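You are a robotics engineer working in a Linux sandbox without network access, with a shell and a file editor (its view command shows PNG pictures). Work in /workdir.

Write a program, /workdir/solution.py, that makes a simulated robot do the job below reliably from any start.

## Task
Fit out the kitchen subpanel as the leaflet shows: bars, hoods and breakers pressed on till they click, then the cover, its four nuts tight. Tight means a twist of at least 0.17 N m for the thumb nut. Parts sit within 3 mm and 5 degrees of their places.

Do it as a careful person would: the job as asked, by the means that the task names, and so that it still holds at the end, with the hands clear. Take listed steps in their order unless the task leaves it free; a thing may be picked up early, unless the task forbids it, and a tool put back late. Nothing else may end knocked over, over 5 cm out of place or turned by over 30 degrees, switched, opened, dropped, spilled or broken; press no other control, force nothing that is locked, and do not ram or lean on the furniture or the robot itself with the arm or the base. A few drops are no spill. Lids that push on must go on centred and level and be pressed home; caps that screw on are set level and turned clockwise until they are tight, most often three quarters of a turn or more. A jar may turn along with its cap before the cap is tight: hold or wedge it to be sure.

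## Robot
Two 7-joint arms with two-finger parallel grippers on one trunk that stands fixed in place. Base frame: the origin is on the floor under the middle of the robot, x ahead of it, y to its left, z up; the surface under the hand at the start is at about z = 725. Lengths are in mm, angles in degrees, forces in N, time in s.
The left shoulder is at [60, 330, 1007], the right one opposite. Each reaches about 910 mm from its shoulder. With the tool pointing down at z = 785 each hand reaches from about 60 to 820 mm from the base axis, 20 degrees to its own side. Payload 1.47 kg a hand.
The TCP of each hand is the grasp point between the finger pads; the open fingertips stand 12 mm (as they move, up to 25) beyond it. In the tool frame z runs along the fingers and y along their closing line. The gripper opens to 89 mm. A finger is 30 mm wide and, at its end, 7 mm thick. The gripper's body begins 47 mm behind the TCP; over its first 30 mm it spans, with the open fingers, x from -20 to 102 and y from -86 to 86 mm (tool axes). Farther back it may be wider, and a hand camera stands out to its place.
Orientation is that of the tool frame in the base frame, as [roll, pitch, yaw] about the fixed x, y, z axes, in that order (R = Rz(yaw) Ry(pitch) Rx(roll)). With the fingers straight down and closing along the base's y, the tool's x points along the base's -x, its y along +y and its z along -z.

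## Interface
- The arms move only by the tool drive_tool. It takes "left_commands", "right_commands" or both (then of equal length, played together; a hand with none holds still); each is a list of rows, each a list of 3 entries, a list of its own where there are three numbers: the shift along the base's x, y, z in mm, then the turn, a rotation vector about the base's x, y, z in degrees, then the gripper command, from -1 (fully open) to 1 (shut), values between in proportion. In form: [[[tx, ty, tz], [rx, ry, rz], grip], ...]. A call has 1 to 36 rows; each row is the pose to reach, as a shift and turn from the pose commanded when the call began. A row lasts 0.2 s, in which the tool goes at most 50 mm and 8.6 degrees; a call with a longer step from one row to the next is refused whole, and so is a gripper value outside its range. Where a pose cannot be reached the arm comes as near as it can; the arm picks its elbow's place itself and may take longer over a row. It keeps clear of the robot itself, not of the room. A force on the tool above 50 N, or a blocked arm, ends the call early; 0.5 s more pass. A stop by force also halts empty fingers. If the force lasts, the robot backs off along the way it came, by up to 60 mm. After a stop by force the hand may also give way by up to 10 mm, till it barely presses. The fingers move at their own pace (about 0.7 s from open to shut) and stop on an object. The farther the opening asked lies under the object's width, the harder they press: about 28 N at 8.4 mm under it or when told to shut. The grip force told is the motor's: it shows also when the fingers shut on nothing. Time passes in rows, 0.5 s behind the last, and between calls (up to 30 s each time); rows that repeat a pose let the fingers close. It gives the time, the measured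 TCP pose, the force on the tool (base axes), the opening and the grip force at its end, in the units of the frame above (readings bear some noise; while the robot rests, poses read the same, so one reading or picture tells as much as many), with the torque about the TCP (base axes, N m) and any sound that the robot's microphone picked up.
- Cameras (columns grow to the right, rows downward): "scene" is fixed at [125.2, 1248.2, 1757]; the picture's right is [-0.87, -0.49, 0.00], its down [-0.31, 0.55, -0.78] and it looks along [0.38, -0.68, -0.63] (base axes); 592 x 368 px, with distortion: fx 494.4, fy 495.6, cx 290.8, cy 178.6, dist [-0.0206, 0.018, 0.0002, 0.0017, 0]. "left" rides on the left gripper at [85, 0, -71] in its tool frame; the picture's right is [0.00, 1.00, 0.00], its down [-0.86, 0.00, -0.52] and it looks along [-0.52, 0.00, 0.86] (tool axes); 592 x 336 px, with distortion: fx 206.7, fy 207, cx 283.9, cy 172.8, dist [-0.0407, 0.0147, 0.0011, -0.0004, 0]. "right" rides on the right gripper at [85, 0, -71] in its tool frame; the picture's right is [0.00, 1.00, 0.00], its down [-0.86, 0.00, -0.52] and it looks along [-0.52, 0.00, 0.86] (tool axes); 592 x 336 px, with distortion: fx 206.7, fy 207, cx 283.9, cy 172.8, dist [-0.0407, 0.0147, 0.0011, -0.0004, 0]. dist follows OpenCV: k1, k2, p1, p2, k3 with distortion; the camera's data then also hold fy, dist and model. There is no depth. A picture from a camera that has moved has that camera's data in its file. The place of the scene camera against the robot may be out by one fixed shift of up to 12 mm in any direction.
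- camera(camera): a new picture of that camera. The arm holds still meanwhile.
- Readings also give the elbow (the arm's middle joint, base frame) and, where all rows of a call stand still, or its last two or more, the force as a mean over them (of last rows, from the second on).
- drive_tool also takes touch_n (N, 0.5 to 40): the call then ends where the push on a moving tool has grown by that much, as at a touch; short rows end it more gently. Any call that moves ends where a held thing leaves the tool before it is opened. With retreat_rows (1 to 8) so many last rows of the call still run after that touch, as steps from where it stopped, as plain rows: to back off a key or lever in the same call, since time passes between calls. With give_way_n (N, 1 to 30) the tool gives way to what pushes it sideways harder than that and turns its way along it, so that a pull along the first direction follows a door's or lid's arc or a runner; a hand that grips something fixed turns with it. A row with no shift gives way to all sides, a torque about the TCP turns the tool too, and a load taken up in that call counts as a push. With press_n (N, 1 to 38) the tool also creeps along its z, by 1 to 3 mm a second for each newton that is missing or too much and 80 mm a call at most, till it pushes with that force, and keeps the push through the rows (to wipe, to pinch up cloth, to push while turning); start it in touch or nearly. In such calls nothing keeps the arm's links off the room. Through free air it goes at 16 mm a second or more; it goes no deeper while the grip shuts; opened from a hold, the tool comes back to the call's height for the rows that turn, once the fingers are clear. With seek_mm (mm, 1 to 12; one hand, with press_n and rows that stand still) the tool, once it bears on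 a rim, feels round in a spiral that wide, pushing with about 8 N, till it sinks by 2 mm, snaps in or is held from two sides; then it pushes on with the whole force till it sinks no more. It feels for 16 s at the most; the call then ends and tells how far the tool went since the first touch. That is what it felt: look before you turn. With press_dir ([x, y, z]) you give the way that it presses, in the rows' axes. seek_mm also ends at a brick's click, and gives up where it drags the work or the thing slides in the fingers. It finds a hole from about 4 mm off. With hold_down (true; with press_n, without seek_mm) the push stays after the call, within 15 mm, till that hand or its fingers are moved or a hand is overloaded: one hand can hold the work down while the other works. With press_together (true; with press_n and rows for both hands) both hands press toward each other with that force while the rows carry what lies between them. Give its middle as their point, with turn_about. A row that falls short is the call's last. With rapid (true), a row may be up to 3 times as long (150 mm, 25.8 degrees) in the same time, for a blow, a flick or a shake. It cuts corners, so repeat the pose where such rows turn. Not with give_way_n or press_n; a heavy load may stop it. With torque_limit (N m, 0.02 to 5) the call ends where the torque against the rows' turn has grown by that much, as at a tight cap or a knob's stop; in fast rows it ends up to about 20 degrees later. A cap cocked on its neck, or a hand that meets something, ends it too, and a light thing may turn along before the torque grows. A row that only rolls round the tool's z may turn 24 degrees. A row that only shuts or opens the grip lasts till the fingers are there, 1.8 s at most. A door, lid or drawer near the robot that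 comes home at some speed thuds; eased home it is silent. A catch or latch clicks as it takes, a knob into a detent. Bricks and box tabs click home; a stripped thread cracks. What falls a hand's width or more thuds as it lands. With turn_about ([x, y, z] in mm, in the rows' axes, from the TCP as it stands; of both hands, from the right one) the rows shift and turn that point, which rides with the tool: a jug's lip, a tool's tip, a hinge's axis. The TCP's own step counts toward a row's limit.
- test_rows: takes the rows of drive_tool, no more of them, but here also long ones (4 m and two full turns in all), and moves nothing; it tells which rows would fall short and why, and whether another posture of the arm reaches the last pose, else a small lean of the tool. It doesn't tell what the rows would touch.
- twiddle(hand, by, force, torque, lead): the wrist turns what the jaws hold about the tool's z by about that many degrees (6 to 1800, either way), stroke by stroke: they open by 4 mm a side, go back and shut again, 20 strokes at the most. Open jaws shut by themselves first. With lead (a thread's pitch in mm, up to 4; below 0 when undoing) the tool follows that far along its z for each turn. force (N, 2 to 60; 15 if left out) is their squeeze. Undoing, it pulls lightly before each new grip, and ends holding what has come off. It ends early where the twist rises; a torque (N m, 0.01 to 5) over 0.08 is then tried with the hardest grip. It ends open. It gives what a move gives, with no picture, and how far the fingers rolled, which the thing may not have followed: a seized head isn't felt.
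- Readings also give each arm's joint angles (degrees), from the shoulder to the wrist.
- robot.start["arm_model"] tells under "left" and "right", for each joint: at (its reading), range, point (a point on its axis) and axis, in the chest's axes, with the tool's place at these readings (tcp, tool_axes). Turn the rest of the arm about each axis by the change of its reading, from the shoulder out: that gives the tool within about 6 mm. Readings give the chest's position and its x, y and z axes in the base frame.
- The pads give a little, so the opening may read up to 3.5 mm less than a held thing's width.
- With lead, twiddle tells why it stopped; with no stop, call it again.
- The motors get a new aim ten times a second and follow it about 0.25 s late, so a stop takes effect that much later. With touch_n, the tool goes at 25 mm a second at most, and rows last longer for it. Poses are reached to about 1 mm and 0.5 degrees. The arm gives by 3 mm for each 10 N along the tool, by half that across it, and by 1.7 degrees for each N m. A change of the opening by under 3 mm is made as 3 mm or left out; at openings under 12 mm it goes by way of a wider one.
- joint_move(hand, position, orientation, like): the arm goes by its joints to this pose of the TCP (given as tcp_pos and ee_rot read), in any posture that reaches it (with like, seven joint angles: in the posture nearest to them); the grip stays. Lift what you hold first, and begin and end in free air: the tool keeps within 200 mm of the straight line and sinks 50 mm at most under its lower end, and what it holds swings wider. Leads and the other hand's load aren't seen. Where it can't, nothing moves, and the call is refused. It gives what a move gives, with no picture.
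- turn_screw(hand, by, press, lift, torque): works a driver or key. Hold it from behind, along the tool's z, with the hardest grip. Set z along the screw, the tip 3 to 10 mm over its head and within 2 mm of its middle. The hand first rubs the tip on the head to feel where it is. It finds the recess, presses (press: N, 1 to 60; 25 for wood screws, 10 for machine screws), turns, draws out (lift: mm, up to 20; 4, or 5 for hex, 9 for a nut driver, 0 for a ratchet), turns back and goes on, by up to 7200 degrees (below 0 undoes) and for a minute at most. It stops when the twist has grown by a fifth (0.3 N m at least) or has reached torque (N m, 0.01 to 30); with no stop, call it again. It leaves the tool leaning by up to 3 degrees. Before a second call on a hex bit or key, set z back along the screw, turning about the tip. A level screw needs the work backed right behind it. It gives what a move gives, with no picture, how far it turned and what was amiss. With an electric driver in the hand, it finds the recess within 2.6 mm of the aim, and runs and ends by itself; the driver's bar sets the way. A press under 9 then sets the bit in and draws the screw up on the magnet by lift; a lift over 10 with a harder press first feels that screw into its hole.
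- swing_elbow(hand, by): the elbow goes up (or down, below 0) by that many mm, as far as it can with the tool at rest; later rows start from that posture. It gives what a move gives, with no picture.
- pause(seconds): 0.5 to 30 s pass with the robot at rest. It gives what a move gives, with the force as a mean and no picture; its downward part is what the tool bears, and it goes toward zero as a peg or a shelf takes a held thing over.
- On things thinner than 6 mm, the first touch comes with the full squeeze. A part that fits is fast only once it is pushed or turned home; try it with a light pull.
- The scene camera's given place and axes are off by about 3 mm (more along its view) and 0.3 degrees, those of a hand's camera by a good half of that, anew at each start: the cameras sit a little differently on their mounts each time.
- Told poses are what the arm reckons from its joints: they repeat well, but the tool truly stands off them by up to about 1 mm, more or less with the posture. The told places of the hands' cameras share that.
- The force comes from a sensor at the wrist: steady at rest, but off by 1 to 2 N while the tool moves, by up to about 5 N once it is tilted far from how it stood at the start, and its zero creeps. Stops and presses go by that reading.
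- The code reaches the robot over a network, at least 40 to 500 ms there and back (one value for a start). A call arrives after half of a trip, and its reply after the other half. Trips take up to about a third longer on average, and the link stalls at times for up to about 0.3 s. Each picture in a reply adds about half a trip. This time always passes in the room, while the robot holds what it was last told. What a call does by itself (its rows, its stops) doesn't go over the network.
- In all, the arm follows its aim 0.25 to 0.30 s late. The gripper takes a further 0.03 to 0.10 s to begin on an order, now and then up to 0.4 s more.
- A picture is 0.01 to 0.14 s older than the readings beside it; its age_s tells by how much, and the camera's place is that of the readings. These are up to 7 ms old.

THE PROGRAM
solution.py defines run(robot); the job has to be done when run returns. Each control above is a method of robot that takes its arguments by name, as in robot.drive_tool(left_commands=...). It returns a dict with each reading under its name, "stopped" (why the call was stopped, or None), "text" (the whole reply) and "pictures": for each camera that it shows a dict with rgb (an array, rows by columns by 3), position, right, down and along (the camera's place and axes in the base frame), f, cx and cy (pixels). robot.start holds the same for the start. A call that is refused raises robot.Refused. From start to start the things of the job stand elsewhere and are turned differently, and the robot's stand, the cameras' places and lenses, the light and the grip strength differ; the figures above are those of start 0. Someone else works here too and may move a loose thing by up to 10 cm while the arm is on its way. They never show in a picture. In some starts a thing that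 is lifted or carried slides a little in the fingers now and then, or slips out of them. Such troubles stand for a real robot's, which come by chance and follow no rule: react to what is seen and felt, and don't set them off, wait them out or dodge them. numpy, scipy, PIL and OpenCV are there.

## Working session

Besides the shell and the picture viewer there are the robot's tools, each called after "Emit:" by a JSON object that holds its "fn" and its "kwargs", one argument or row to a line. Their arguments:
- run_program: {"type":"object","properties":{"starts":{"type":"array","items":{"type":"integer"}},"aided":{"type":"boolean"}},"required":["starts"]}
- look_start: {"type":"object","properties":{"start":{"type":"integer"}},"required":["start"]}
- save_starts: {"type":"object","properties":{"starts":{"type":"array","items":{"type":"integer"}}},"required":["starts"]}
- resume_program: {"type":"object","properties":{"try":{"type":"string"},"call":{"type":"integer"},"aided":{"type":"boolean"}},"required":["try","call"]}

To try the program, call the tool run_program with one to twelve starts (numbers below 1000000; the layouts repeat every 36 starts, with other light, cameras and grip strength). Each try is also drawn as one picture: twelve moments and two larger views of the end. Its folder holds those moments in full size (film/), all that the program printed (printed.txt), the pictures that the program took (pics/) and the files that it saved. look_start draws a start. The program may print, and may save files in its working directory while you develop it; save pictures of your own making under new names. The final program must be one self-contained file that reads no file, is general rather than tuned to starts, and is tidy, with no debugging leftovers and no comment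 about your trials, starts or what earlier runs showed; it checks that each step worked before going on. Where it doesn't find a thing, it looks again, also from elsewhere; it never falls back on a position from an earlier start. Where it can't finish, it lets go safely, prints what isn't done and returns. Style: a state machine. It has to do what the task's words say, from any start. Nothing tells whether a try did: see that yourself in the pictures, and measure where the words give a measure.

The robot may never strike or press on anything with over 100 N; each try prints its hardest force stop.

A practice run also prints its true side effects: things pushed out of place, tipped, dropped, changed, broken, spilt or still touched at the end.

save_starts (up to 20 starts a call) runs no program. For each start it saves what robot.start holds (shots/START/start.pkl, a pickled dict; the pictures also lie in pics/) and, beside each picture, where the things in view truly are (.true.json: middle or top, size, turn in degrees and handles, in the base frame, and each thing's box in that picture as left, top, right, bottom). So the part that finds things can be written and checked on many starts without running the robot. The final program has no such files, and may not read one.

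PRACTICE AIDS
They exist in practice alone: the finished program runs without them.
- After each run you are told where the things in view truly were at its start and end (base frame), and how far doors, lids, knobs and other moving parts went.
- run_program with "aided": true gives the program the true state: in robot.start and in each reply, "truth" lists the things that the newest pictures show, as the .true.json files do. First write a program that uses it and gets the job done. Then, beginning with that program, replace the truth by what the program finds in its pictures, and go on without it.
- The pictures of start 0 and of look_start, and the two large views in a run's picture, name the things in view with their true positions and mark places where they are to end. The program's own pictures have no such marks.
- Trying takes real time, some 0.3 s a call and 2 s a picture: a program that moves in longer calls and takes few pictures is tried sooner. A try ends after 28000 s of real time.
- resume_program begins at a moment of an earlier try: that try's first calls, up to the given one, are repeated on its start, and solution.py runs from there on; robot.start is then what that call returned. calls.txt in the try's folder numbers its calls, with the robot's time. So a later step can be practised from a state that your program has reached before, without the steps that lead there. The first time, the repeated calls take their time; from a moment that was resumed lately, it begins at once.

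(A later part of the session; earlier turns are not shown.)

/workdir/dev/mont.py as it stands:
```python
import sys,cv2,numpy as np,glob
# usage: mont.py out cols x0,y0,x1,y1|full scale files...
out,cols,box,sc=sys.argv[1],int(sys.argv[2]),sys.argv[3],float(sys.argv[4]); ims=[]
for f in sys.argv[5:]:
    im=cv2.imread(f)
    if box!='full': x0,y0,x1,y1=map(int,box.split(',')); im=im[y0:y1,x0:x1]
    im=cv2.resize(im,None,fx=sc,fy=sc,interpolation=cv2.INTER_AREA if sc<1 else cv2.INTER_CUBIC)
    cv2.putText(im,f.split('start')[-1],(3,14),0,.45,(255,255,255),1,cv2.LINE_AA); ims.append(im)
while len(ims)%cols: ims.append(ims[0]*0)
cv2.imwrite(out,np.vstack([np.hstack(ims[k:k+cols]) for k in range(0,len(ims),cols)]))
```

Emit:
{"fn": "run_program", "kwargs": {
  "starts": [0,1,2,3,4,5,6,7,8,9,11,16],
  "aided": true
}}

```text
start 0: the program ran to its end; ended at 1016 s after 479 calls; force stops 1, the hardest at 50 N; side effects: none; picture: runs/028_start0/film.png
truly, at the start (base frame, mm): subpanel enclosure middle [675.0, 187.0, 764.0], turned -96.0 degrees; panel cover middle [687.0, 593.0, 739.0], turned 83.0 degrees; neutral bar middle [486.0, 90.0, 734.0], turned -106.0 degrees; ground bar middle [504.0, 284.0, 736.0], turned -89.0 degrees; lug hood middle [490.0, 489.0, 734.0], turned -96.0 degrees; lug hood middle [580.0, -51.0, 734.0], turned -47.0 degrees; double breaker middle [464.0, -88.0, 750.0], turned -1.0 degrees; ground fault breaker middle [599.0, -120.0, 737.0], turned -56.0 degrees; single breaker middle [583.0, -315.0, 737.0], turned -45.0 degrees; single breaker middle [506.0, -208.0, 737.0], turned 123.0 degrees; ground fault breaker middle [856.0, -110.0, 737.0], turned -131.0 degrees; single breaker middle [744.0, -118.0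, 737.0], turned 51.0 degrees; single breaker middle [706.0, -306.0, 737.0], turned -112.0 degrees; thumb nut middle [471.0, 369.0, 733.0], turned 62.0 degrees; thumb nut middle [519.0, 203.0, 733.0], turned -52.0 degrees; thumb nut middle [451.0, 240.0, 733.0], turned 57.0 degrees
truly, at the end (base frame, mm): subpanel enclosure middle [677.0, 186.0, 764.0], turned -96.0 degrees; panel cover middle [687.0, 593.0, 739.0], turned 83.0 degrees; neutral bar middle [735.0, 235.0, 770.0], turned 84.0 degrees; ground bar middle [723.0, 116.0, 770.0], turned -95.0 degrees; lug hood middle [479.0, 60.0, 736.0], turned 45.0 degrees; lug hood middle [677.0, 302.0, 771.0], turned -6.0 degrees; double breaker middle [464.0, -88.0, 750.0], turned -1.0 degrees; ground fault breaker middle [599.0, -120.0, 737.0], turned -56.0 degrees; single breaker middle [583.0, -315.0, 737.0], turned -45.0 degrees; single breaker middle [506.0, -208.0, 737.0], turned 123.0 degrees; ground fault breaker middle [856.0, -110.0, 737.0], turned -131.0 degrees; single breaker middle [744.0, -118.0, 737.0], turned 51.0 degrees; single breaker middle [706.0, -306.0, 737.0], turned -112.0 degrees; thumb nut middle [471.0, 369.0, 733.0], turned 62.0 degrees; thumb nut middle [451.0, 240.0, 733.0], turned 57.0 degrees
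start 0 [0, 1, 2]
46 Setback in insert: DROP neutral bar [93.8 16.4  0. ]
110 Setback in fish: the fallen neutral bar doesn't come out
172 Setback in put_down: the neutral bar slipped out
246 Setback in insert: DROP ground bar [-128.    80.5    0. ]
367 Setback in insert: DROP hood [81.3 69.8  0. ]
479 The subpanel is fitted out.
left: 0 t 1015.5 real 1854

start 1: the program ran to its end; ended at 1108 s after 493 calls; force stops 0; side effects: none; picture: runs/028_start1/film.png
truly, at the start (base frame, mm): subpanel enclosure middle [667.0, 324.0, 764.0], turned -93.0 degrees; panel cover middle [640.0, 658.0, 739.0], turned -8.0 degrees; neutral bar middle [505.0, -7.0, 734.0], turned -96.0 degrees; ground bar middle [458.0, 472.0, 734.0], turned 76.0 degrees; lug hood middle [459.0, 122.0, 734.0], turned -66.0 degrees; lug hood middle [576.0, 85.0, 734.0], turned 153.0 degrees; double breaker middle [825.0, -126.0, 750.0], turned -64.0 degrees; ground fault breaker middle [592.0, -17.0, 737.0], turned 136.0 degrees; single breaker middle [458.0, 255.0, 737.0], turned -69.0 degrees; single breaker middle [473.0, -113.0, 737.0], turned -4.0 degrees; ground fault breaker middle [760.0, 92.0, 737.0], turned -111.0 degrees; single breaker middle [773.0, -9.0, 737.0], turned 175.0 degrees; single breaker middle [590.0, -186.0, 737.0], turned -97.0 degrees; thumb nut middle [426.0, 334.0, 733.0], turned -132.0 degrees; thumb nut middle [472.0, 386.0, 733.0], turned -11.0 degrees; thumb nut middle [441.0, 52.0, 733.0], turned -177.0 degrees
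truly, at the end (base frame, mm): subpanel enclosure middle [668.0, 324.0, 764.0], turned -92.0 degrees; panel cover middle [640.0, 658.0, 739.0], turned -8.0 degrees; neutral bar middle [505.0, -7.0, 734.0], turned -96.0 degrees; ground bar middle [458.0, 472.0, 734.0], turned 76.0 degrees; lug hood middle [459.0, 122.0, 734.0], turned -66.0 degrees; lug hood middle [576.0, 85.0, 734.0], turned 153.0 degrees; double breaker middle [635.0, 378.0, 775.0], turned -92.0 degrees; ground fault breaker middle [633.0, 340.0, 775.0], turned -93.0 degrees; single breaker middle [458.0, 255.0, 737.0], turned -69.0 degrees; single breaker middle [473.0, -113.0, 737.0], turned -4.0 degrees; ground fault breaker middle [760.0, 92.0, 737.0], turned -111.0 degrees; single breaker middle [773.0, -9.0, 737.0], turned 175.0 degrees; single breaker middle [632.0, 314.0, 775.0], turned -93.0 degrees; thumb nut middle [426.0, 334.0, 733.0], turned -132.0 degrees; thumb nut middle [472.0, 386.0, 733.0], turned -11.0 degrees; thumb nut middle [441.0, 52.0, 733.0], turned -177.0 degrees
start 1 [4, 5, 7]
45 Setback in pick: the fingers missed the double breaker
92 Setback in insert: DROP double breaker [124.2 -23.9   0. ]
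224 Setback in insert: DROP ground fault breaker [ 25.6 -35.    0. ]
285 Setback in fish: the left hand fell short
368 Setback in insert: DROP single breaker [103.4 -23.1   0. ]
430 Setback in put_down: the single breaker slipped out
493 The subpanel is fitted out.
left: 0 t 1107.6 real 1699

start 2: the program ran to its end; ended at 1168 s after 530 calls; force stops 0; side effects: none; picture: runs/028_start2/film.png
truly, at the start (base frame, mm): subpanel enclosure middle [707.0, 153.0, 764.0], turned 92.0 degrees; panel cover middle [623.0, 562.0, 739.0], turned 2.0 degrees; neutral bar middle [512.0, 102.0, 734.0], turned 24.0 degrees; ground bar middle [586.0, 388.0, 734.0], turned -114.0 degrees; lug hood middle [488.0, 306.0, 734.0], turned 54.0 degrees; lug hood middle [515.0, 206.0, 734.0], turned 73.0 degrees; double breaker middle [747.0, -298.0, 750.0], turned -71.0 degrees; ground fault breaker middle [530.0, -27.0, 737.0], turned -146.0 degrees; single breaker middle [436.0, -56.0, 737.0], turned -157.0 degrees; single breaker middle [796.0, -130.0, 737.0], turned 26.0 degrees; ground fault breaker middle [631.0, -257.0, 737.0], turned 164.0 degrees; single breaker middle [491.0, -200.0, 737.0], turned 172.0 degrees; single breaker middle [660.0, -136.0, 737.0], turned -81.0 degrees; thumb nut middle [552.0, 258.0, 733.0], turned -27.0 degrees; thumb nut middle [431.0, 205.0, 733.0], turned -67.0 degrees; thumb nut middle [635.0, -47.0, 733.0], turned -140.0 degrees
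truly, at the end (base frame, mm): subpanel enclosure middle [592.0, 163.0, 764.0], turned 92.0 degrees; panel cover middle [622.0, 121.0, 811.0], turned 76.0 degrees; neutral bar middle [682.0, 389.0, 734.0], turned 0.0 degrees; ground bar middle [586.0, 388.0, 734.0], turned -114.0 degrees; lug hood middle [430.0, 133.0, 734.0], turned 60.0 degrees; double breaker middle [747.0, -298.0, 750.0], turned -71.0 degrees; ground fault breaker middle [543.0, -91.0, 737.0], turned -118.0 degrees; single breaker middle [436.0, -56.0, 737.0], turned -157.0 degrees; single breaker middle [796.0, -130.0, 737.0], turned 26.0 degrees; ground fault breaker middle [631.0, -257.0, 737.0], turned 164.0 degrees; single breaker middle [491.0, -200.0, 737.0], turned 172.0 degrees; single breaker middle [660.0, -136.0, 737.0], turned -81.0 degrees; thumb nut middle [449.0, 275.0, 733.0], turned -10.0 degrees; thumb nut middle [431.0, 205.0, 733.0], turned -67.0 degrees; thumb nut middle [417.0, 32.0, 733.0], turned -112.0 degrees
start 2 [11, 12, 13]
107 Setback in insert: DROP cover [-40.8 -25.5   0. ]
150 Setback in survey: not found: leaflet, nut
204 Setback in choose: no way to go on with the cover
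245 Setback in survey: not found: leaflet, nut
299 Setback in choose: no way to go on with the cover
340 Setback in survey: not found: leaflet, nut
381 Setback in survey: not found: leaflet, nut
422 Setback in survey: not found: leaflet, neutral bar, nut
476 Setback in choose: no way to go on with the cover
530 Setback in choose: no way to go on with the cover
530 Not done: cover, nut, nut
left: 3 t 1168.4 real 1917

start 3: the program ran to its end; ended at 1196 s after 551 calls; force stops 0; side effects: none; picture: runs/028_start3/film.png
truly, at the start (base frame, mm): subpanel enclosure middle [692.0, 153.0, 764.0], turned 89.0 degrees; panel cover middle [599.0, 554.0, 739.0], turned 71.0 degrees; neutral bar middle [494.0, 122.0, 734.0], turned 3.0 degrees; ground bar middle [477.0, 64.0, 734.0], turned -28.0 degrees; lug hood middle [729.0, -89.0, 734.0], turned -134.0 degrees; lug hood middle [539.0, 328.0, 734.0], turned -148.0 degrees; double breaker middle [718.0, -187.0, 750.0], turned -55.0 degrees; ground fault breaker middle [537.0, -376.0, 737.0], turned 65.0 degrees; single breaker middle [460.0, -138.0, 737.0], turned 151.0 degrees; single breaker middle [588.0, -214.0, 737.0], turned 65.0 degrees; ground fault breaker middle [603.0, -150.0, 737.0], turned -88.0 degrees; single breaker middle [462.0, -257.0, 737.0], turned -174.0 degrees; single breaker middle [771.0, -356.0, 737.0], turned 39.0 degrees; thumb nut middle [432.0, 196.0, 733.0], turned 82.0 degrees; thumb nut middle [410.0, 245.0, 733.0], turned -148.0 degrees; thumb nut middle [412.0, -37.0, 733.0], turned -74.0 degrees
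truly, at the end (base frame, mm): subpanel enclosure middle [653.0, 184.0, 764.0], turned 87.0 degrees; panel cover middle [599.0, 554.0, 739.0], turned 71.0 degrees; neutral bar middle [641.0, -324.0, 734.0], turned 0.0 degrees; ground bar middle [604.0, 252.0, 770.0], turned -93.0 degrees; lug hood middle [705.0, 64.0, 771.0], turned -93.0 degrees; lug hood middle [657.0, 67.0, 771.0], turned 176.0 degrees; double breaker middle [718.0, -187.0, 750.0], turned -55.0 degrees; ground fault breaker middle [537.0, -376.0, 737.0], turned 65.0 degrees; single breaker middle [460.0, -138.0, 737.0], turned 151.0 degrees; single breaker middle [588.0, -214.0, 737.0], turned 65.0 degrees; ground fault breaker middle [603.0, -150.0, 737.0], turned -88.0 degrees; single breaker middle [462.0, -257.0, 737.0], turned -174.0 degrees; single breaker middle [771.0, -356.0, 737.0], turned 39.0 degrees; thumb nut middle [432.0, 196.0, 733.0], turned 82.0 degrees; thumb nut middle [410.0, 245.0, 733.0], turned -148.0 degrees; thumb nut middle [412.0, -37.0, 733.0], turned -74.0 degrees
start 3 [3, 2, 1]
69 Setback in insert: DROP hood [-52.4 -46.9   0. ]
223 Setback in insert: DROP hood [100.9  60.8   0. ]
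442 Setback in insert: DROP ground bar [-59.1  27.5   0. ]
551 The subpanel is fitted out.
left: 0 t 1196.4 real 1885

start 4: the program ran to its end; ended at 1520 s after 711 calls; force stops 0; side effects: none; picture: runs/028_start4/film.png
truly, at the start (base frame, mm): subpanel enclosure middle [697.0, 105.0, 764.0], turned -87.0 degrees; panel cover middle [629.0, 505.0, 739.0], turned 41.0 degrees; neutral bar middle [506.0, 26.0, 736.0], turned -109.0 degrees; ground bar middle [531.0, 265.0, 734.0], turned -151.0 degrees; lug hood middle [425.0, 108.0, 734.0], turned 150.0 degrees; lug hood middle [511.0, -84.0, 734.0], turned -19.0 degrees; double breaker middle [790.0, -386.0, 750.0], turned 135.0 degrees; ground fault breaker middle [452.0, -284.0, 737.0], turned 103.0 degrees; single breaker middle [591.0, -116.0, 737.0], turned -56.0 degrees; single breaker middle [592.0, -247.0, 737.0], turned 167.0 degrees; ground fault breaker middle [750.0, -142.0, 737.0], turned 63.0 degrees; single breaker middle [571.0, -173.0, 737.0], turned 132.0 degrees; single breaker middle [874.0, -268.0, 737.0], turned 109.0 degrees; thumb nut middle [424.0, 289.0, 733.0], turned -112.0 degrees; thumb nut middle [419.0, 195.0, 733.0], turned -68.0 degrees; thumb nut middle [453.0, -88.0, 733.0], turned 131.0 degrees
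truly, at the end (base frame, mm): subpanel enclosure middle [656.0, 141.0, 764.0], turned -89.0 degrees; panel cover middle [629.0, 505.0, 739.0], turned 41.0 degrees; neutral bar middle [708.0, 197.0, 770.0], turned 91.0 degrees; ground bar middle [710.0, 77.0, 770.0], turned 91.0 degrees; lug hood middle [643.0, 76.0, 750.0], turned 152.0 degrees; lug hood middle [643.0, 257.0, 771.0], turned 1.0 degrees; double breaker middle [790.0, -386.0, 750.0], turned 135.0 degrees; ground fault breaker middle [452.0, -284.0, 737.0], turned 103.0 degrees; single breaker middle [591.0, -116.0, 737.0], turned -56.0 degrees; single breaker middle [592.0, -247.0, 737.0], turned 167.0 degrees; ground fault breaker middle [750.0, -142.0, 737.0], turned 63.0 degrees; single breaker middle [571.0, -173.0, 737.0], turned 132.0 degrees; single breaker middle [874.0, -268.0, 737.0], turned 109.0 degrees; thumb nut middle [424.0, 289.0, 733.0], turned -112.0 degrees; thumb nut middle [419.0, 195.0, 733.0], turned -68.0 degrees; thumb nut middle [453.0, -88.0, 733.0], turned 131.0 degrees
start 4 [0, 1, 2]
57 Setback in insert: DROP neutral bar [94.8 32.7  0. ]
224 Setback in insert: DROP ground bar [-104.9  -21.2    0. ]
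341 Setback in insert: DROP hood [ 65.9 -14.8   0. ]
404 Setback in fish: the fallen hood doesn't come out
477 Setback in fish: the fallen hood doesn't come out
550 Setback in fish: the fallen hood doesn't come out
623 Setback in fish: the fallen hood doesn't come out
711 The subpanel is fitted out.
left: 0 t 1520.2 real 2263

start 5: the program ran to its end; ended at 1412 s after 655 calls; force stops 0; side effects: none; picture: runs/028_start5/film.png
truly, at the start (base frame, mm): subpanel enclosure middle [678.0, 221.0, 764.0], turned -84.0 degrees; panel cover middle [675.0, 621.0, 739.0], turned 144.0 degrees; neutral bar middle [433.0, -89.0, 734.0], turned -55.0 degrees; ground bar middle [437.0, 306.0, 734.0], turned 3.0 degrees; lug hood middle [430.0, 145.0, 734.0], turned 57.0 degrees; lug hood middle [526.0, 41.0, 734.0], turned -97.0 degrees; double breaker middle [473.0, -222.0, 750.0], turned 58.0 degrees; ground fault breaker middle [625.0, -295.0, 737.0], turned -60.0 degrees; single breaker middle [601.0, -100.0, 737.0], turned 149.0 degrees; single breaker middle [730.0, -139.0, 737.0], turned 152.0 degrees; ground fault breaker middle [847.0, -106.0, 737.0], turned -27.0 degrees; single breaker middle [682.0, 3.0, 737.0], turned -57.0 degrees; single breaker middle [551.0, -238.0, 737.0], turned -142.0 degrees; thumb nut middle [508.0, 214.0, 733.0], turned 151.0 degrees; thumb nut middle [495.0, 384.0, 733.0], turned 4.0 degrees; thumb nut middle [436.0, 50.0, 733.0], turned -179.0 degrees
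truly, at the end (base frame, mm): subpanel enclosure middle [678.0, 221.0, 764.0], turned -84.0 degrees; panel cover middle [675.0, 621.0, 739.0], turned 144.0 degrees; neutral bar middle [433.0, -89.0, 734.0], turned -55.0 degrees; ground bar middle [437.0, 306.0, 734.0], turned 3.0 degrees; lug hood middle [430.0, 145.0, 734.0], turned 57.0 degrees; lug hood middle [526.0, 41.0, 734.0], turned -97.0 degrees; double breaker middle [637.0, 269.0, 775.0], turned -84.0 degrees; ground fault breaker middle [642.0, 231.0, 775.0], turned -84.0 degrees; single breaker middle [601.0, -100.0, 737.0], turned 149.0 degrees; single breaker middle [730.0, -139.0, 737.0], turned 152.0 degrees; ground fault breaker middle [460.0, 513.0, 758.0], turned 30.0 degrees; single breaker middle [682.0, 3.0, 737.0], turned -57.0 degrees; single breaker middle [644.0, 206.0, 775.0], turned -84.0 degrees; thumb nut middle [508.0, 214.0, 733.0], turned 151.0 degrees; thumb nut middle [495.0, 384.0, 733.0], turned 4.0 degrees; thumb nut middle [436.0, 50.0, 733.0], turned -179.0 degrees
start 5 [4, 5, 7]
47 Setback in insert: DROP double breaker [38.7 83.5  0. ]
239 Setback in insert: DROP ground fault breaker [  1.9 -17.6   0. ]
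300 Setback in insert: something is in the way of the ground fault breaker
343 Setback in insert: something is in the way of the ground fault breaker
386 Setback in insert: something is in the way of the ground fault breaker
521 Setback in insert: DROP single breaker [107.3   6.9   0. ]
655 The subpanel is fitted out.
left: 0 t 1412.1 real 2119

start 6: the program ran to its end; ended at 1189 s after 600 calls; force stops 0; side effects: none; picture: runs/028_start6/film.png
truly, at the start (base frame, mm): subpanel enclosure middle [687.0, 165.0, 764.0], turned -84.0 degrees; panel cover middle [627.0, 550.0, 739.0], turned -126.0 degrees; neutral bar middle [530.0, 12.0, 734.0], turned 102.0 degrees; ground bar middle [444.0, 234.0, 734.0], turned 157.0 degrees; lug hood middle [479.0, 325.0, 734.0], turned -86.0 degrees; lug hood middle [548.0, -104.0, 734.0], turned 24.0 degrees; double breaker middle [448.0, -202.0, 750.0], turned 30.0 degrees; ground fault breaker middle [682.0, -67.0, 737.0], turned -159.0 degrees; single breaker middle [545.0, -311.0, 737.0], turned -105.0 degrees; single breaker middle [678.0, -282.0, 737.0], turned 65.0 degrees; ground fault breaker middle [852.0, -216.0, 737.0], turned -61.0 degrees; single breaker middle [805.0, -70.0, 737.0], turned 14.0 degrees; single breaker middle [547.0, -192.0, 737.0], turned -153.0 degrees; thumb nut middle [531.0, 297.0, 733.0], turned 18.0 degrees; thumb nut middle [511.0, 134.0, 733.0], turned 79.0 degrees; thumb nut middle [455.0, -51.0, 733.0], turned 97.0 degrees
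truly, at the end (base frame, mm): subpanel enclosure middle [553.0, 149.0, 764.0], turned -84.0 degrees; panel cover middle [473.0, 81.0, 802.0], turned -64.0 degrees; neutral bar middle [728.0, 393.0, 734.0], turned -90.0 degrees; ground bar middle [655.0, -180.0, 734.0], turned 180.0 degrees; lug hood middle [479.0, 325.0, 734.0], turned -86.0 degrees; double breaker middle [448.0, -202.0, 750.0], turned 30.0 degrees; ground fault breaker middle [682.0, -67.0, 737.0], turned -159.0 degrees; single breaker middle [545.0, -311.0, 737.0], turned -105.0 degrees; single breaker middle [678.0, -282.0, 737.0], turned 65.0 degrees; ground fault breaker middle [852.0, -216.0, 737.0], turned -61.0 degrees; single breaker middle [805.0, -70.0, 737.0], turned 14.0 degrees; single breaker middle [547.0, -192.0, 737.0], turned -153.0 degrees; thumb nut middle [494.0, 679.0, 733.0], turned 36.0 degrees; thumb nut middle [474.0, 398.0, 733.0], turned 113.0 degrees; thumb nut middle [435.0, 598.0, 733.0], turned -106.0 degrees
start 6 [11, 12, 13]
107 Setback in insert: DROP cover [ 57.9 -85.6   0. ]
163 Setback in choose: no way to go on with the cover
217 Setback in choose: no way to go on with the cover
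275 Setback in fish: something is in the way at the fallen nut
330 Setback in choose: no way to go on with the cover
384 Setback in choose: no way to go on with the cover
438 Setback in choose: no way to go on with the cover
492 Setback in choose: no way to go on with the cover
546 Setback in choose: no way to go on with the cover
600 Setback in choose: no way to go on with the cover
600 Not done: cover, nut, nut
left: 3 t 1188.6 real 2012

start 7: the program ran to its end; ended at 1619 s after 737 calls; force stops 0; side effects: none; picture: runs/028_start7/film.png
truly, at the start (base frame, mm): subpanel enclosure middle [663.0, 324.0, 764.0], turned -84.0 degrees; panel cover middle [594.0, 646.0, 739.0], turned 1.0 degrees; neutral bar middle [463.0, 88.0, 734.0], turned -91.0 degrees; ground bar middle [438.0, 343.0, 734.0], turned 94.0 degrees; lug hood middle [473.0, 438.0, 734.0], turned 58.0 degrees; lug hood middle [422.0, -9.0, 734.0], turned -91.0 degrees; double breaker middle [478.0, -208.0, 750.0], turned -53.0 degrees; ground fault breaker middle [574.0, 42.0, 737.0], turned -51.0 degrees; single breaker middle [675.0, -91.0, 737.0], turned 126.0 degrees; single breaker middle [846.0, 33.0, 737.0], turned -128.0 degrees; ground fault breaker middle [737.0, 108.0, 737.0], turned 137.0 degrees; single breaker middle [460.0, -101.0, 737.0], turned 172.0 degrees; single breaker middle [574.0, -37.0, 737.0], turned -174.0 degrees; thumb nut middle [500.0, 381.0, 733.0], turned -44.0 degrees; thumb nut middle [442.0, 273.0, 733.0], turned 140.0 degrees; thumb nut middle [510.0, 176.0, 733.0], turned -176.0 degrees
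truly, at the end (base frame, mm): subpanel enclosure middle [662.0, 323.0, 764.0], turned -84.0 degrees; panel cover middle [594.0, 646.0, 739.0], turned 1.0 degrees; neutral bar middle [463.0, 88.0, 734.0], turned -91.0 degrees; ground bar middle [721.0, 263.0, 770.0], turned -84.0 degrees; lug hood middle [640.0, 437.0, 771.0], turned 96.0 degrees; double breaker middle [478.0, -208.0, 750.0], turned -53.0 degrees; single breaker middle [460.0, -101.0, 737.0], turned 172.0 degrees; thumb nut middle [500.0, 381.0, 733.0], turned -44.0 degrees; thumb nut middle [442.0, 273.0, 733.0], turned 140.0 degrees; thumb nut middle [510.0, 176.0, 733.0], turned -176.0 degrees; thumb nut middle [396.0, 121.0, 733.0], turned 68.0 degrees
start 7 [3, 2, 1]
34 Setback in insert: DROP hood [41.6 -3.8  0. ]
94 Setback in fish: something is in the way at the fallen hood
153 Setback in fish: something is in the way at the fallen hood
216 Setback in fish: the fallen hood doesn't come out
334 Setback in insert: DROP hood [65.7 -1.5  0. ]
397 Setback in put_down: the hood slipped out
460 Setback in put_down: the hood slipped out
602 Setback in insert: DROP ground bar [-23.6  83.2   0. ]
737 The subpanel is fitted out.
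left: 0 t 1618.5 real 2406

start 8: the program ran to its end; ended at 849 s after 406 calls; force stops 0; side effects: none; picture: runs/028_start8/film.png
truly, at the start (base frame, mm): subpanel enclosure middle [681.0, 192.0, 764.0], turned -89.0 degrees; panel cover middle [662.0, 613.0, 739.0], turned 180.0 degrees; neutral bar middle [506.0, 52.0, 734.0], turned 93.0 degrees; ground bar middle [455.0, 295.0, 734.0], turned 23.0 degrees; lug hood middle [514.0, 355.0, 734.0], turned -91.0 degrees; lug hood middle [434.0, 498.0, 734.0], turned 27.0 degrees; double breaker middle [636.0, -295.0, 750.0], turned -143.0 degrees; ground fault breaker middle [623.0, -54.0, 737.0], turned 156.0 degrees; single breaker middle [505.0, 199.0, 737.0], turned 40.0 degrees; single breaker middle [785.0, -80.0, 737.0], turned 121.0 degrees; ground fault breaker middle [690.0, -182.0, 737.0], turned -18.0 degrees; single breaker middle [481.0, -182.0, 737.0], turned -2.0 degrees; single breaker middle [460.0, -56.0, 737.0], turned 114.0 degrees; thumb nut middle [507.0, 412.0, 733.0], turned 81.0 degrees; thumb nut middle [531.0, 279.0, 733.0], turned 65.0 degrees; thumb nut middle [429.0, 26.0, 733.0], turned -137.0 degrees
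truly, at the end (base frame, mm): subpanel enclosure middle [681.0, 192.0, 764.0], turned -89.0 degrees; panel cover middle [662.0, 613.0, 739.0], turned 180.0 degrees; neutral bar middle [733.0, 248.0, 770.0], turned -89.0 degrees; ground bar middle [736.0, 128.0, 770.0], turned -89.0 degrees; lug hood middle [667.0, 308.0, 771.0], turned -89.0 degrees; lug hood middle [646.0, 434.0, 736.0], turned 104.0 degrees; double breaker middle [636.0, -295.0, 750.0], turned -143.0 degrees; ground fault breaker middle [623.0, -54.0, 737.0], turned 156.0 degrees; single breaker middle [505.0, 199.0, 737.0], turned 40.0 degrees; single breaker middle [785.0, -80.0, 737.0], turned 121.0 degrees; ground fault breaker middle [690.0, -182.0, 737.0], turned -18.0 degrees; single breaker middle [481.0, -182.0, 737.0], turned -2.0 degrees; single breaker middle [460.0, -56.0, 737.0], turned 114.0 degrees; thumb nut middle [507.0, 412.0, 733.0], turned 81.0 degrees; thumb nut middle [429.0, 26.0, 733.0], turned -137.0 degrees; thumb nut middle [558.0, -190.0, 733.0], turned 61.0 degrees
start 8 [0, 1, 2]
47 Setback in insert: DROP neutral bar [99.7 22.5  0. ]
179 Setback in insert: DROP ground bar [-41.8 -44.2   0. ]
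299 Setback in insert: DROP hood [-6.6 66.9  0. ]
406 The subpanel is fitted out.
left: 0 t 848.5 real 1534

start 9: the program ran to its end; ended at 995 s after 456 calls; force stops 0; side effects: none; picture: runs/028_start9/film.png
truly, at the start (base frame, mm): subpanel enclosure middle [717.0, 114.0, 764.0], turned -87.0 degrees; panel cover middle [643.0, 484.0, 739.0], turned -46.0 degrees; neutral bar middle [564.0, 9.0, 734.0], turned -105.0 degrees; ground bar middle [566.0, 238.0, 736.0], turned -80.0 degrees; lug hood middle [557.0, -131.0, 734.0], turned -17.0 degrees; lug hood middle [499.0, 87.0, 734.0], turned -176.0 degrees; double breaker middle [850.0, -259.0, 750.0], turned 63.0 degrees; ground fault breaker middle [668.0, -287.0, 737.0], turned -134.0 degrees; single breaker middle [488.0, -110.0, 737.0], turned -153.0 degrees; single breaker middle [528.0, -225.0, 737.0], turned -84.0 degrees; ground fault breaker middle [803.0, -118.0, 737.0], turned 66.0 degrees; single breaker middle [697.0, -126.0, 737.0], turned -153.0 degrees; single breaker middle [555.0, -349.0, 737.0], turned -41.0 degrees; thumb nut middle [479.0, 225.0, 733.0], turned -116.0 degrees; thumb nut middle [506.0, 174.0, 733.0], turned -156.0 degrees; thumb nut middle [490.0, -2.0, 733.0], turned -35.0 degrees
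truly, at the end (base frame, mm): subpanel enclosure middle [717.0, 114.0, 764.0], turned -87.0 degrees; panel cover middle [643.0, 484.0, 739.0], turned -46.0 degrees; neutral bar middle [564.0, 9.0, 734.0], turned -105.0 degrees; ground bar middle [566.0, 238.0, 736.0], turned -80.0 degrees; lug hood middle [557.0, -131.0, 734.0], turned -17.0 degrees; lug hood middle [499.0, 87.0, 734.0], turned -176.0 degrees; double breaker middle [680.0, 165.0, 775.0], turned -87.0 degrees; ground fault breaker middle [514.0, 359.0, 737.0], turned -44.0 degrees; single breaker middle [683.0, 102.0, 775.0], turned -87.0 degrees; single breaker middle [511.0, -238.0, 758.0], turned -152.0 degrees; ground fault breaker middle [681.0, 127.0, 775.0], turned -87.0 degrees; single breaker middle [697.0, -126.0, 737.0], turned -153.0 degrees; single breaker middle [555.0, -349.0, 737.0], turned -41.0 degrees; thumb nut middle [479.0, 225.0, 733.0], turned -116.0 degrees; thumb nut middle [506.0, 174.0, 733.0], turned -156.0 degrees; thumb nut middle [490.0, -2.0, 733.0], turned -35.0 degrees
start 9 [4, 5, 7]
47 Setback in insert: DROP double breaker [12.2 58.   0. ]
178 Setback in insert: DROP ground fault breaker [-47.1  16.9   0. ]
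322 Setback in insert: DROP single breaker [-97.6   0.7   0. ]
456 The subpanel is fitted out.
left: 0 t 994.7 real 1665

start 11: the program ran to its end; ended at 1261 s after 536 calls; force stops 0; side effects: none; picture: runs/028_start11/film.png
truly, at the start (base frame, mm): subpanel enclosure middle [655.0, 260.0, 764.0], turned -90.0 degrees; panel cover middle [638.0, 627.0, 739.0], turned 167.0 degrees; neutral bar middle [489.0, 168.0, 736.0], turned -88.0 degrees; ground bar middle [497.0, 346.0, 736.0], turned -98.0 degrees; lug hood middle [503.0, 274.0, 734.0], turned -173.0 degrees; lug hood middle [757.0, 36.0, 734.0], turned 72.0 degrees; double breaker middle [658.0, -123.0, 750.0], turned -152.0 degrees; ground fault breaker middle [541.0, 20.0, 737.0], turned 99.0 degrees; single breaker middle [827.0, -42.0, 737.0], turned -53.0 degrees; single breaker middle [657.0, -6.0, 737.0], turned 83.0 degrees; ground fault breaker middle [764.0, -149.0, 737.0], turned 54.0 degrees; single breaker middle [547.0, -144.0, 737.0], turned -161.0 degrees; single breaker middle [425.0, 90.0, 737.0], turned -152.0 degrees; thumb nut middle [491.0, 420.0, 733.0], turned -113.0 degrees; thumb nut middle [427.0, 345.0, 733.0], turned -144.0 degrees; thumb nut middle [433.0, 199.0, 733.0], turned 96.0 degrees
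truly, at the end (base frame, mm): subpanel enclosure middle [664.0, 266.0, 764.0], turned -88.0 degrees; panel cover middle [638.0, 627.0, 739.0], turned 167.0 degrees; neutral bar middle [489.0, 168.0, 736.0], turned -88.0 degrees; ground bar middle [718.0, 202.0, 770.0], turned 92.0 degrees; lug hood middle [649.0, 381.0, 771.0], turned 2.0 degrees; lug hood middle [602.0, 380.0, 771.0], turned 90.0 degrees; double breaker middle [658.0, -123.0, 750.0], turned -152.0 degrees; ground fault breaker middle [496.0, -23.0, 737.0], turned 88.0 degrees; single breaker middle [827.0, -42.0, 737.0], turned -53.0 degrees; single breaker middle [657.0, -6.0, 737.0], turned 83.0 degrees; ground fault breaker middle [764.0, -149.0, 737.0], turned 54.0 degrees; single breaker middle [547.0, -144.0, 737.0], turned -161.0 degrees; single breaker middle [425.0, 90.0, 737.0], turned -152.0 degrees; thumb nut middle [427.0, 345.0, 733.0], turned -144.0 degrees; thumb nut middle [433.0, 199.0, 733.0], turned 96.0 degrees
start 11 [3, 2, 1]
34 Setback in insert: DROP hood [-97.  -56.2   0. ]
229 Setback in insert: DROP hood [44.3 45.5  0. ]
423 Setback in insert: DROP ground bar [83.3 79.7  0. ]
536 The subpanel is fitted out.
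left: 0 t 1261.2 real 1870

start 16: the program ran to its end; ended at 1011 s after 478 calls; force stops 0; side effects: none; picture: runs/028_start16/film.png
truly, at the start (base frame, mm): subpanel enclosure middle [676.0, 225.0, 764.0], turned -86.0 degrees; panel cover middle [607.0, 611.0, 739.0], turned 116.0 degrees; neutral bar middle [499.0, 17.0, 734.0], turned 167.0 degrees; ground bar middle [519.0, 302.0, 734.0], turned 111.0 degrees; lug hood middle [504.0, 78.0, 734.0], turned -32.0 degrees; lug hood middle [439.0, -51.0, 734.0], turned 77.0 degrees; double breaker middle [681.0, -278.0, 750.0], turned 12.0 degrees; ground fault breaker middle [618.0, -173.0, 737.0], turned -152.0 degrees; single breaker middle [492.0, -148.0, 737.0], turned 70.0 degrees; single breaker middle [836.0, -45.0, 737.0], turned -119.0 degrees; ground fault breaker middle [650.0, -32.0, 737.0], turned -24.0 degrees; single breaker middle [459.0, -311.0, 737.0], turned 63.0 degrees; single breaker middle [791.0, -175.0, 737.0], turned -63.0 degrees; thumb nut middle [505.0, 385.0, 733.0], turned -174.0 degrees; thumb nut middle [474.0, 207.0, 733.0], turned -156.0 degrees; thumb nut middle [524.0, 225.0, 733.0], turned 77.0 degrees
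truly, at the end (base frame, mm): subpanel enclosure middle [676.0, 225.0, 764.0], turned -86.0 degrees; panel cover middle [607.0, 611.0, 739.0], turned 116.0 degrees; neutral bar middle [725.0, 283.0, 770.0], turned -86.0 degrees; ground bar middle [733.0, 164.0, 770.0], turned -86.0 degrees; lug hood middle [495.0, 307.0, 736.0], turned -89.0 degrees; lug hood middle [658.0, 340.0, 771.0], turned 93.0 degrees; double breaker middle [681.0, -278.0, 750.0], turned 12.0 degrees; ground fault breaker middle [618.0, -173.0, 737.0], turned -152.0 degrees; single breaker middle [492.0, -148.0, 737.0], turned 70.0 degrees; single breaker middle [836.0, -45.0, 737.0], turned -119.0 degrees; ground fault breaker middle [650.0, -32.0, 737.0], turned -24.0 degrees; single breaker middle [459.0, -311.0, 737.0], turned 63.0 degrees; single breaker middle [791.0, -175.0, 737.0], turned -63.0 degrees; thumb nut middle [505.0, 385.0, 733.0], turned -174.0 degrees; thumb nut middle [474.0, 207.0, 733.0], turned -156.0 degrees; thumb nut middle [524.0, 225.0, 733.0], turned 77.0 degrees
start 16 [0, 1, 2]
47 Setback in insert: DROP neutral bar [-91.7  64.1   0. ]
175 Setback in insert: DROP ground bar [126.2   1.3   0. ]
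237 Setback in put_down: the ground bar slipped out
366 Setback in insert: DROP hood [-56.   8.   0.]
478 The subpanel is fitted out.
left: 0 t 1011.3 real 1826
```

```bash
cd /workdir; for r in 4 7; do echo "--- $r"; grep -E "^(PLAN|!!|   stray)" runs/028_start$r/log.txt | grep -i hood | cut -c1-170; done; sed -n '/^== 39[0-9] fish/,/^== 4.. recover/p' runs/028_start4/log.txt | cut -c1-200 | head -14
```

```text
--- 4
PLAN hood left cost 4.0 w23 at [424.8 108.9 752.9] tilt 0 up [0. 0. 1.] -> (-116, -11, 35.5) [642.6 258.2 788.4] tilt 0 up [0. 0. 1.]
!! Setback in insert: DROP hood [ 65.9 -14.8   0. ]
   stray hood merit 1.22 [643.4  81.  766. ] err [-0.6  2.  16. ]
PLAN hood left cost 8.1 w28 at [643.3  86.4 786.1] tilt 15 up [-0.1  0.4  0.9] -> None [473.1  37.9 755.2] tilt 8 up [-0. -0.  1.]
!! Setback in fish: the fallen hood doesn't come out
   stray hood merit 0.80 [642.8  79.6 766.4] err [-0.2  3.6 16.4]
   stray hood merit 0.85 [642.2  75.2 765.1] err [-0.8 -0.8 15.1]
PLAN hood left cost 8.0 w28 at [642.4  75.1 786.4] tilt 0 up [0.1 0.1 1. ] -> None [468.6  41.9 755.5] tilt 9 up [-0.  0.  1.]
!! Setback in fish: the fallen hood doesn't come out
   stray hood merit 0.61 [642.9  79.4 766.2] err [-0.1  3.4 16.2]
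   stray hood merit 0.70 [642.   74.9 764.9] err [-1.  -1.1 14.9]
PLAN hood left cost 8.5 w28 at [642.2  74.8 786.3] tilt 0 up [-0.2 -0.1  1. ] -> None [474.5  18.2 755.7] tilt 10 up [0. 0. 1.]
!! Setback in fish: the fallen hood doesn't come out
   stray hood merit 0.40 [643.   79.4 766.4] err [-0.   3.4 16.4]
   stray hood merit 0.48 [645.9  77.  768.4] err [ 2.9  1.  18.4]
PLAN hood left cost 8.8 w28 at [654.6  75.9 788.5] tilt 15 up [-0.2  0.3  0.9] -> None [473.3  38.5 756.4] tilt 12 up [ 0. -0.  1.]
!! Setback in fish: the fallen hood doesn't come out
   stray hood merit 0.28 [642.7  79.3 765.8] err [-0.3  3.3 15.8]
   stray hood merit 0.28 [642.4  75.  765.1] err [-0.6 -1.  15.1]
PLAN hood left cost 4.2 w23 at [510.7 -82.8 752.9] tilt 0 up [0. 0. 1.] -> (-116, -11, 35.5) [643.8 257.  788.4] tilt 0 up [0. 0. 1.]
--- 7
PLAN hood left cost 5.4 w23 at [428.4  -6.9 752.9] tilt 0 up [0. 0. 1.] -> (-116, -59, 35.5) [598.5 434.6 788.4] tilt 0 up [0. 0. 1.]
!! Setback in insert: DROP hood [41.6 -3.8  0. ]
   stray hood merit 1.70 [695.5 277.7 737.8] err [-1.5  0.7 -0.2]
PLAN hood left cost 9.8 w28 at [695.5 277.7 757.1] tilt 0 up [0. 0. 1.] -> None [506.3 286.  753.9] tilt 0 up [ 0. -0.  1.]
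!! Setback in fish: something is in the way at the fallen hood
   stray hood merit 1.74 [695.6 277.4 738.4] err [-0.4  0.4  0.4]
PLAN hood left cost 13.8 w28 at [695.6 277.4 758.4] tilt 0 up [-0.1  0.   1. ] -> None [507.2 285.5 754.4] tilt 3 up [0. 0. 1.]
!! Setback in fish: something is in the way at the fallen hood
   stray hood merit 1.75 [695.5 277.5 737.9] err [-0.5  0.5 -0.1]
PLAN hood left cost 16.5 w26 at [688.1 284.4 764.6] tilt 21 up [-0.  0.  1.] -> None [503.5 295.7 761.3] tilt 21 up [0. 0. 1.]
!! Setback in fish: the fallen hood doesn't come out
   stray hood merit 1.86 [700.6 222.8 738.6] err [-2.4  0.8  0.6]
PLAN hood left cost 11.9 w28 at [700.6 222.8 763.6] tilt 0 up [-0.   0.1  1. ] -> None [504.8 246.4 759.5] tilt 4 up [ 0. -0.  1.]
PLAN hood left cost 5.4 w23 at [478.5 435.  752.9] tilt 0 up [0. 0. 1.] -> (-116, -59, 35.5) [598.6 434.2 788.4] tilt 0 up [0. 0. 1.]
PLAN hood left cost 4.1 w23 at [507.5 247.4 752.9] tilt 0 up [0. 0. 1.] -> (-116, -11, 35.5) [639.1 437.1 788.4] tilt 0 up [0. 0. 1.]
!! Setback in insert: DROP hood [65.7 -1.5  0. ]
   stray hood merit 1.53 [743.7 202.3 738.9] err [-1.3  1.3  0.9]
PLAN hood left cost 24.2 w26 at [734.2 212.3 763.2] tilt 15 up [-0.1  0.   1. ] -> None [497.7 235.8 759. ] tilt 15 up [-0. -0.  1.]
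!! Setback in put_down: the hood slipped out
   stray hood merit 1.60 [635.3 173.9 740.2] err [-0.7 -0.1  0.2]
PLAN hood left cost 50.4 w18 at [634.7 192.5 768.7] tilt 45 up [-0.   1.  -0.1] -> None [ 631.8 -205.8  766.1] tilt 41 up [-0.  1.  0.]
!! Setback in put_down: the hood slipped out
PLAN hood right cost 38.1 w23 at [614.8 -59.5 759.1] tilt 30 up [ 0. -0. -1.] -> None [406.4 181.5 753. ] tilt 60 up [1. 0. 0.]
PLAN hood left cost 13.6 w23 at [406.1 229.3 756. ] tilt 60 up [-1. -0.  0.] -> None [423.2 196.3 756.6] tilt 30 up [0. 0. 1.]
PLAN hood left cost 5.5 w23 at [405.  207.1 752.9] tilt 0 up [0. 0. 1.] -> (-116, -11, 35.5) [639.5 438.  788.4] tilt 0 up [0. 0. 1.]
== 398 fish real 1600 cpu 256
399 t903 l drive15  [643.7 104.1 853.6] F [ 0.4 -0.6  0. ] T [0.11, 0.05, -0.04] o 40.0 q [3, 34, 16, 91, 6, 50, -77] 
400 t907 l drive15 {'touch_n': 4.0} [643.6  86.3 786.3] F [ 0.4 -0.5  0.2] T [0.11, 0.04, -0.05] o 40.0 q [5, 41, 15, 92, 5, 42, -76] 
401 t908 l drive1  [643.7  86.4 786.7] F [ 0.4 -0.3  1.1] T [0.13, 0.05, -0.04] o 0.0 q [6, 41, 15, 91, 5, 43, -76] 
402 t909 l drive1 {'touch_n': 4.0} [643.7  86.4 786.7] F [ 0.7 -0.2  1. ] T [0.12, 0.04, -0.05] o 0.0 q [6, 41, 15, 91, 5, 43, -76] 
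403 t910 l drive1  [642.4  86.2 786.8] F [ 0.2 -0.7  0.6] T [0.12, 0.06, -0.05] o 8.1 q [5, 41, 16, 92, 5, 42, -76] 
404 t912 l drive4  [644.9 104.2 854.6] F [ 0.3 -0.5  0.1] T [0.11, 0.04, -0.05] o 8.1 q [3, 34, 16, 91, 5, 51, -76] 
!! Setback in fish: the fallen hood doesn't come out
== 404 recover real 1610 cpu 257
```

```bash
cd /workdir && for r in 2 6 5; do echo "--- $r"; grep -E "^(PLAN|!!|   stray)" runs/028_start$r/log.txt | sed -n '/DROP [cg]/,$p' | cut -c1-150 | head -16; done; python3 dev/mont.py /tmp/a.jpg 2 full 0.75 $(ls runs/028_start4/f0*hood.jpg | head -1) $(ls runs/028_start7/f0*hood.jpg | head -1) $(ls runs/028_start2/f0*.jpg | head -1) $(ls runs/028_start6/f0*.jpg | head -1)
```

```text
--- 2
!! Setback in insert: DROP cover [-40.8 -25.5   0. ]
!! Setback in survey: not found: leaflet, nut
   stray cover merit 1.02 [621.7 120.  811.7] err [-0.3 -1.   0.7]
!! Setback in choose: no way to go on with the cover
!! Setback in survey: not found: leaflet, nut
   stray cover merit 1.13 [621.7 120.4 811.8] err [-0.3 -0.6  0.8]
!! Setback in choose: no way to go on with the cover
!! Setback in survey: not found: leaflet, nut
!! Setback in survey: not found: leaflet, nut
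!! Setback in survey: not found: leaflet, neutral bar, nut
   stray cover merit 1.14 [621.3 120.2 811.6] err [-0.7 -0.8  0.6]
!! Setback in choose: no way to go on with the cover
   stray cover merit 1.15 [621.6 120.3 811.6] err [-0.4 -0.7  0.6]
!! Setback in choose: no way to go on with the cover
!! Not done: cover, nut, nut
--- 6
!! Setback in insert: DROP cover [ 57.9 -85.6   0. ]
   stray cover merit 1.45 [474.   80.7 803.8] err [1.  0.7 1.8]
!! Setback in choose: no way to go on with the cover
   stray cover merit 1.44 [473.7  80.6 803.7] err [0.7 0.6 1.7]
!! Setback in choose: no way to go on with the cover
   stray nut merit 1.67 [455.2 -51.6 733.1] err [ 0.2 -0.6  0.1]
PLAN nut right cost 6.6 w24 at [455.2 -51.6 756.1] tilt 0 up [ 0. -0.  1.] -> None [453.4 -81.5 756. ] tilt 0 up [-0. -0.  1.]
!! Setback in fish: something is in the way at the fallen nut
   stray cover merit 1.45 [474.1  81.2 803.6] err [1.1 0.2 1.6]
!! Setback in choose: no way to go on with the cover
   stray cover merit 1.43 [474.2  81.5 803.5] err [1.2 0.5 1.5]
!! Setback in choose: no way to go on with the cover
   stray cover merit 1.44 [474.1  81.7 803.8] err [1.1 0.7 1.8]
!! Setback in choose: no way to go on with the cover
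   stray cover merit 1.45 [474.1  81.4 803.8] err [1.1 0.4 1.8]
!! Setback in choose: no way to go on with the cover
--- 5
!! Setback in insert: DROP ground fault breaker [  1.9 -17.6   0. ]
PLAN ground fault breaker right cost 14.4 w46 at [ 800.9 -120.2  759.7] tilt 15 up [1. 0. 0.] -> None [ 613.  -256.7  759.7] tilt 15 up [1. 0. 0.]
PLAN ground fault breaker right cost 10.9 w76 at [ 659.8 -247.3  747.1] tilt 0 up [1. 0. 0.] -> HO [ 531.8 -240.5  846.3] g2 [ 5.   0.  71.4] (-14.200
!! Setback in insert: something is in the way of the ground fault breaker
PLAN ground fault breaker left cost 7.4 w44 at [464.6 516.2 796.4] tilt 0 up [0. 0. 1.] -> (-14.200000000000003, -35, 16) [642.1 226.3 812.4] tilt 0 u
!! Setback in insert: something is in the way of the ground fault breaker
PLAN ground fault breaker left cost 7.4 w44 at [465.  516.3 796.4] tilt 0 up [0. 0. 1.] -> (-14.200000000000003, -35, 16) [642.2 226.2 812.4] tilt 0 u
!! Setback in insert: something is in the way of the ground fault breaker
   stray ground fault breaker merit 1.36 [644.  225.5 783.2] err [0.  0.5 1.2]
PLAN ground fault breaker left cost 11.5 w64 at [649.7 227.  813.3] tilt 0 up [0.3 0.2 0.9] -> None [586.1 464.5 785.9] tilt 21 up [-0. -0.  1.]
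PLAN ground fault breaker left cost 11.4 w44 at [583.5 452.9 796.4] tilt 0 up [0. 0. 1.] -> (-14.200000000000003, -35, 16) [642.2 226.4 812.4] tilt 0 
PLAN single breaker right cost 10.4 w76 at [ 564.6 -236.2  753.5] tilt 15 up [1. 0. 0.] -> HO [ 530.2 -237.7  843.4] g2 [ 5.   0.  71.4] (11.199999999
!! Setback in insert: DROP single breaker [107.3   6.9   0. ]
   stray single breaker merit 0.65 [746.6 109.8 762.7] err [-0.4 -0.2 -0.3]
   stray single breaker merit 0.68 [747.2 109.9 762.2] err [ 0.2 -0.1 -0.8]
PLAN single breaker left cost 17.1 w54 at [736.9 139.  796. ] tilt 15 up [ 0.8 -0.6 -0.1] -> None [ 588.1 -216.6  757.2] tilt 45 up [ 1.  -0.1 -0. ]
```

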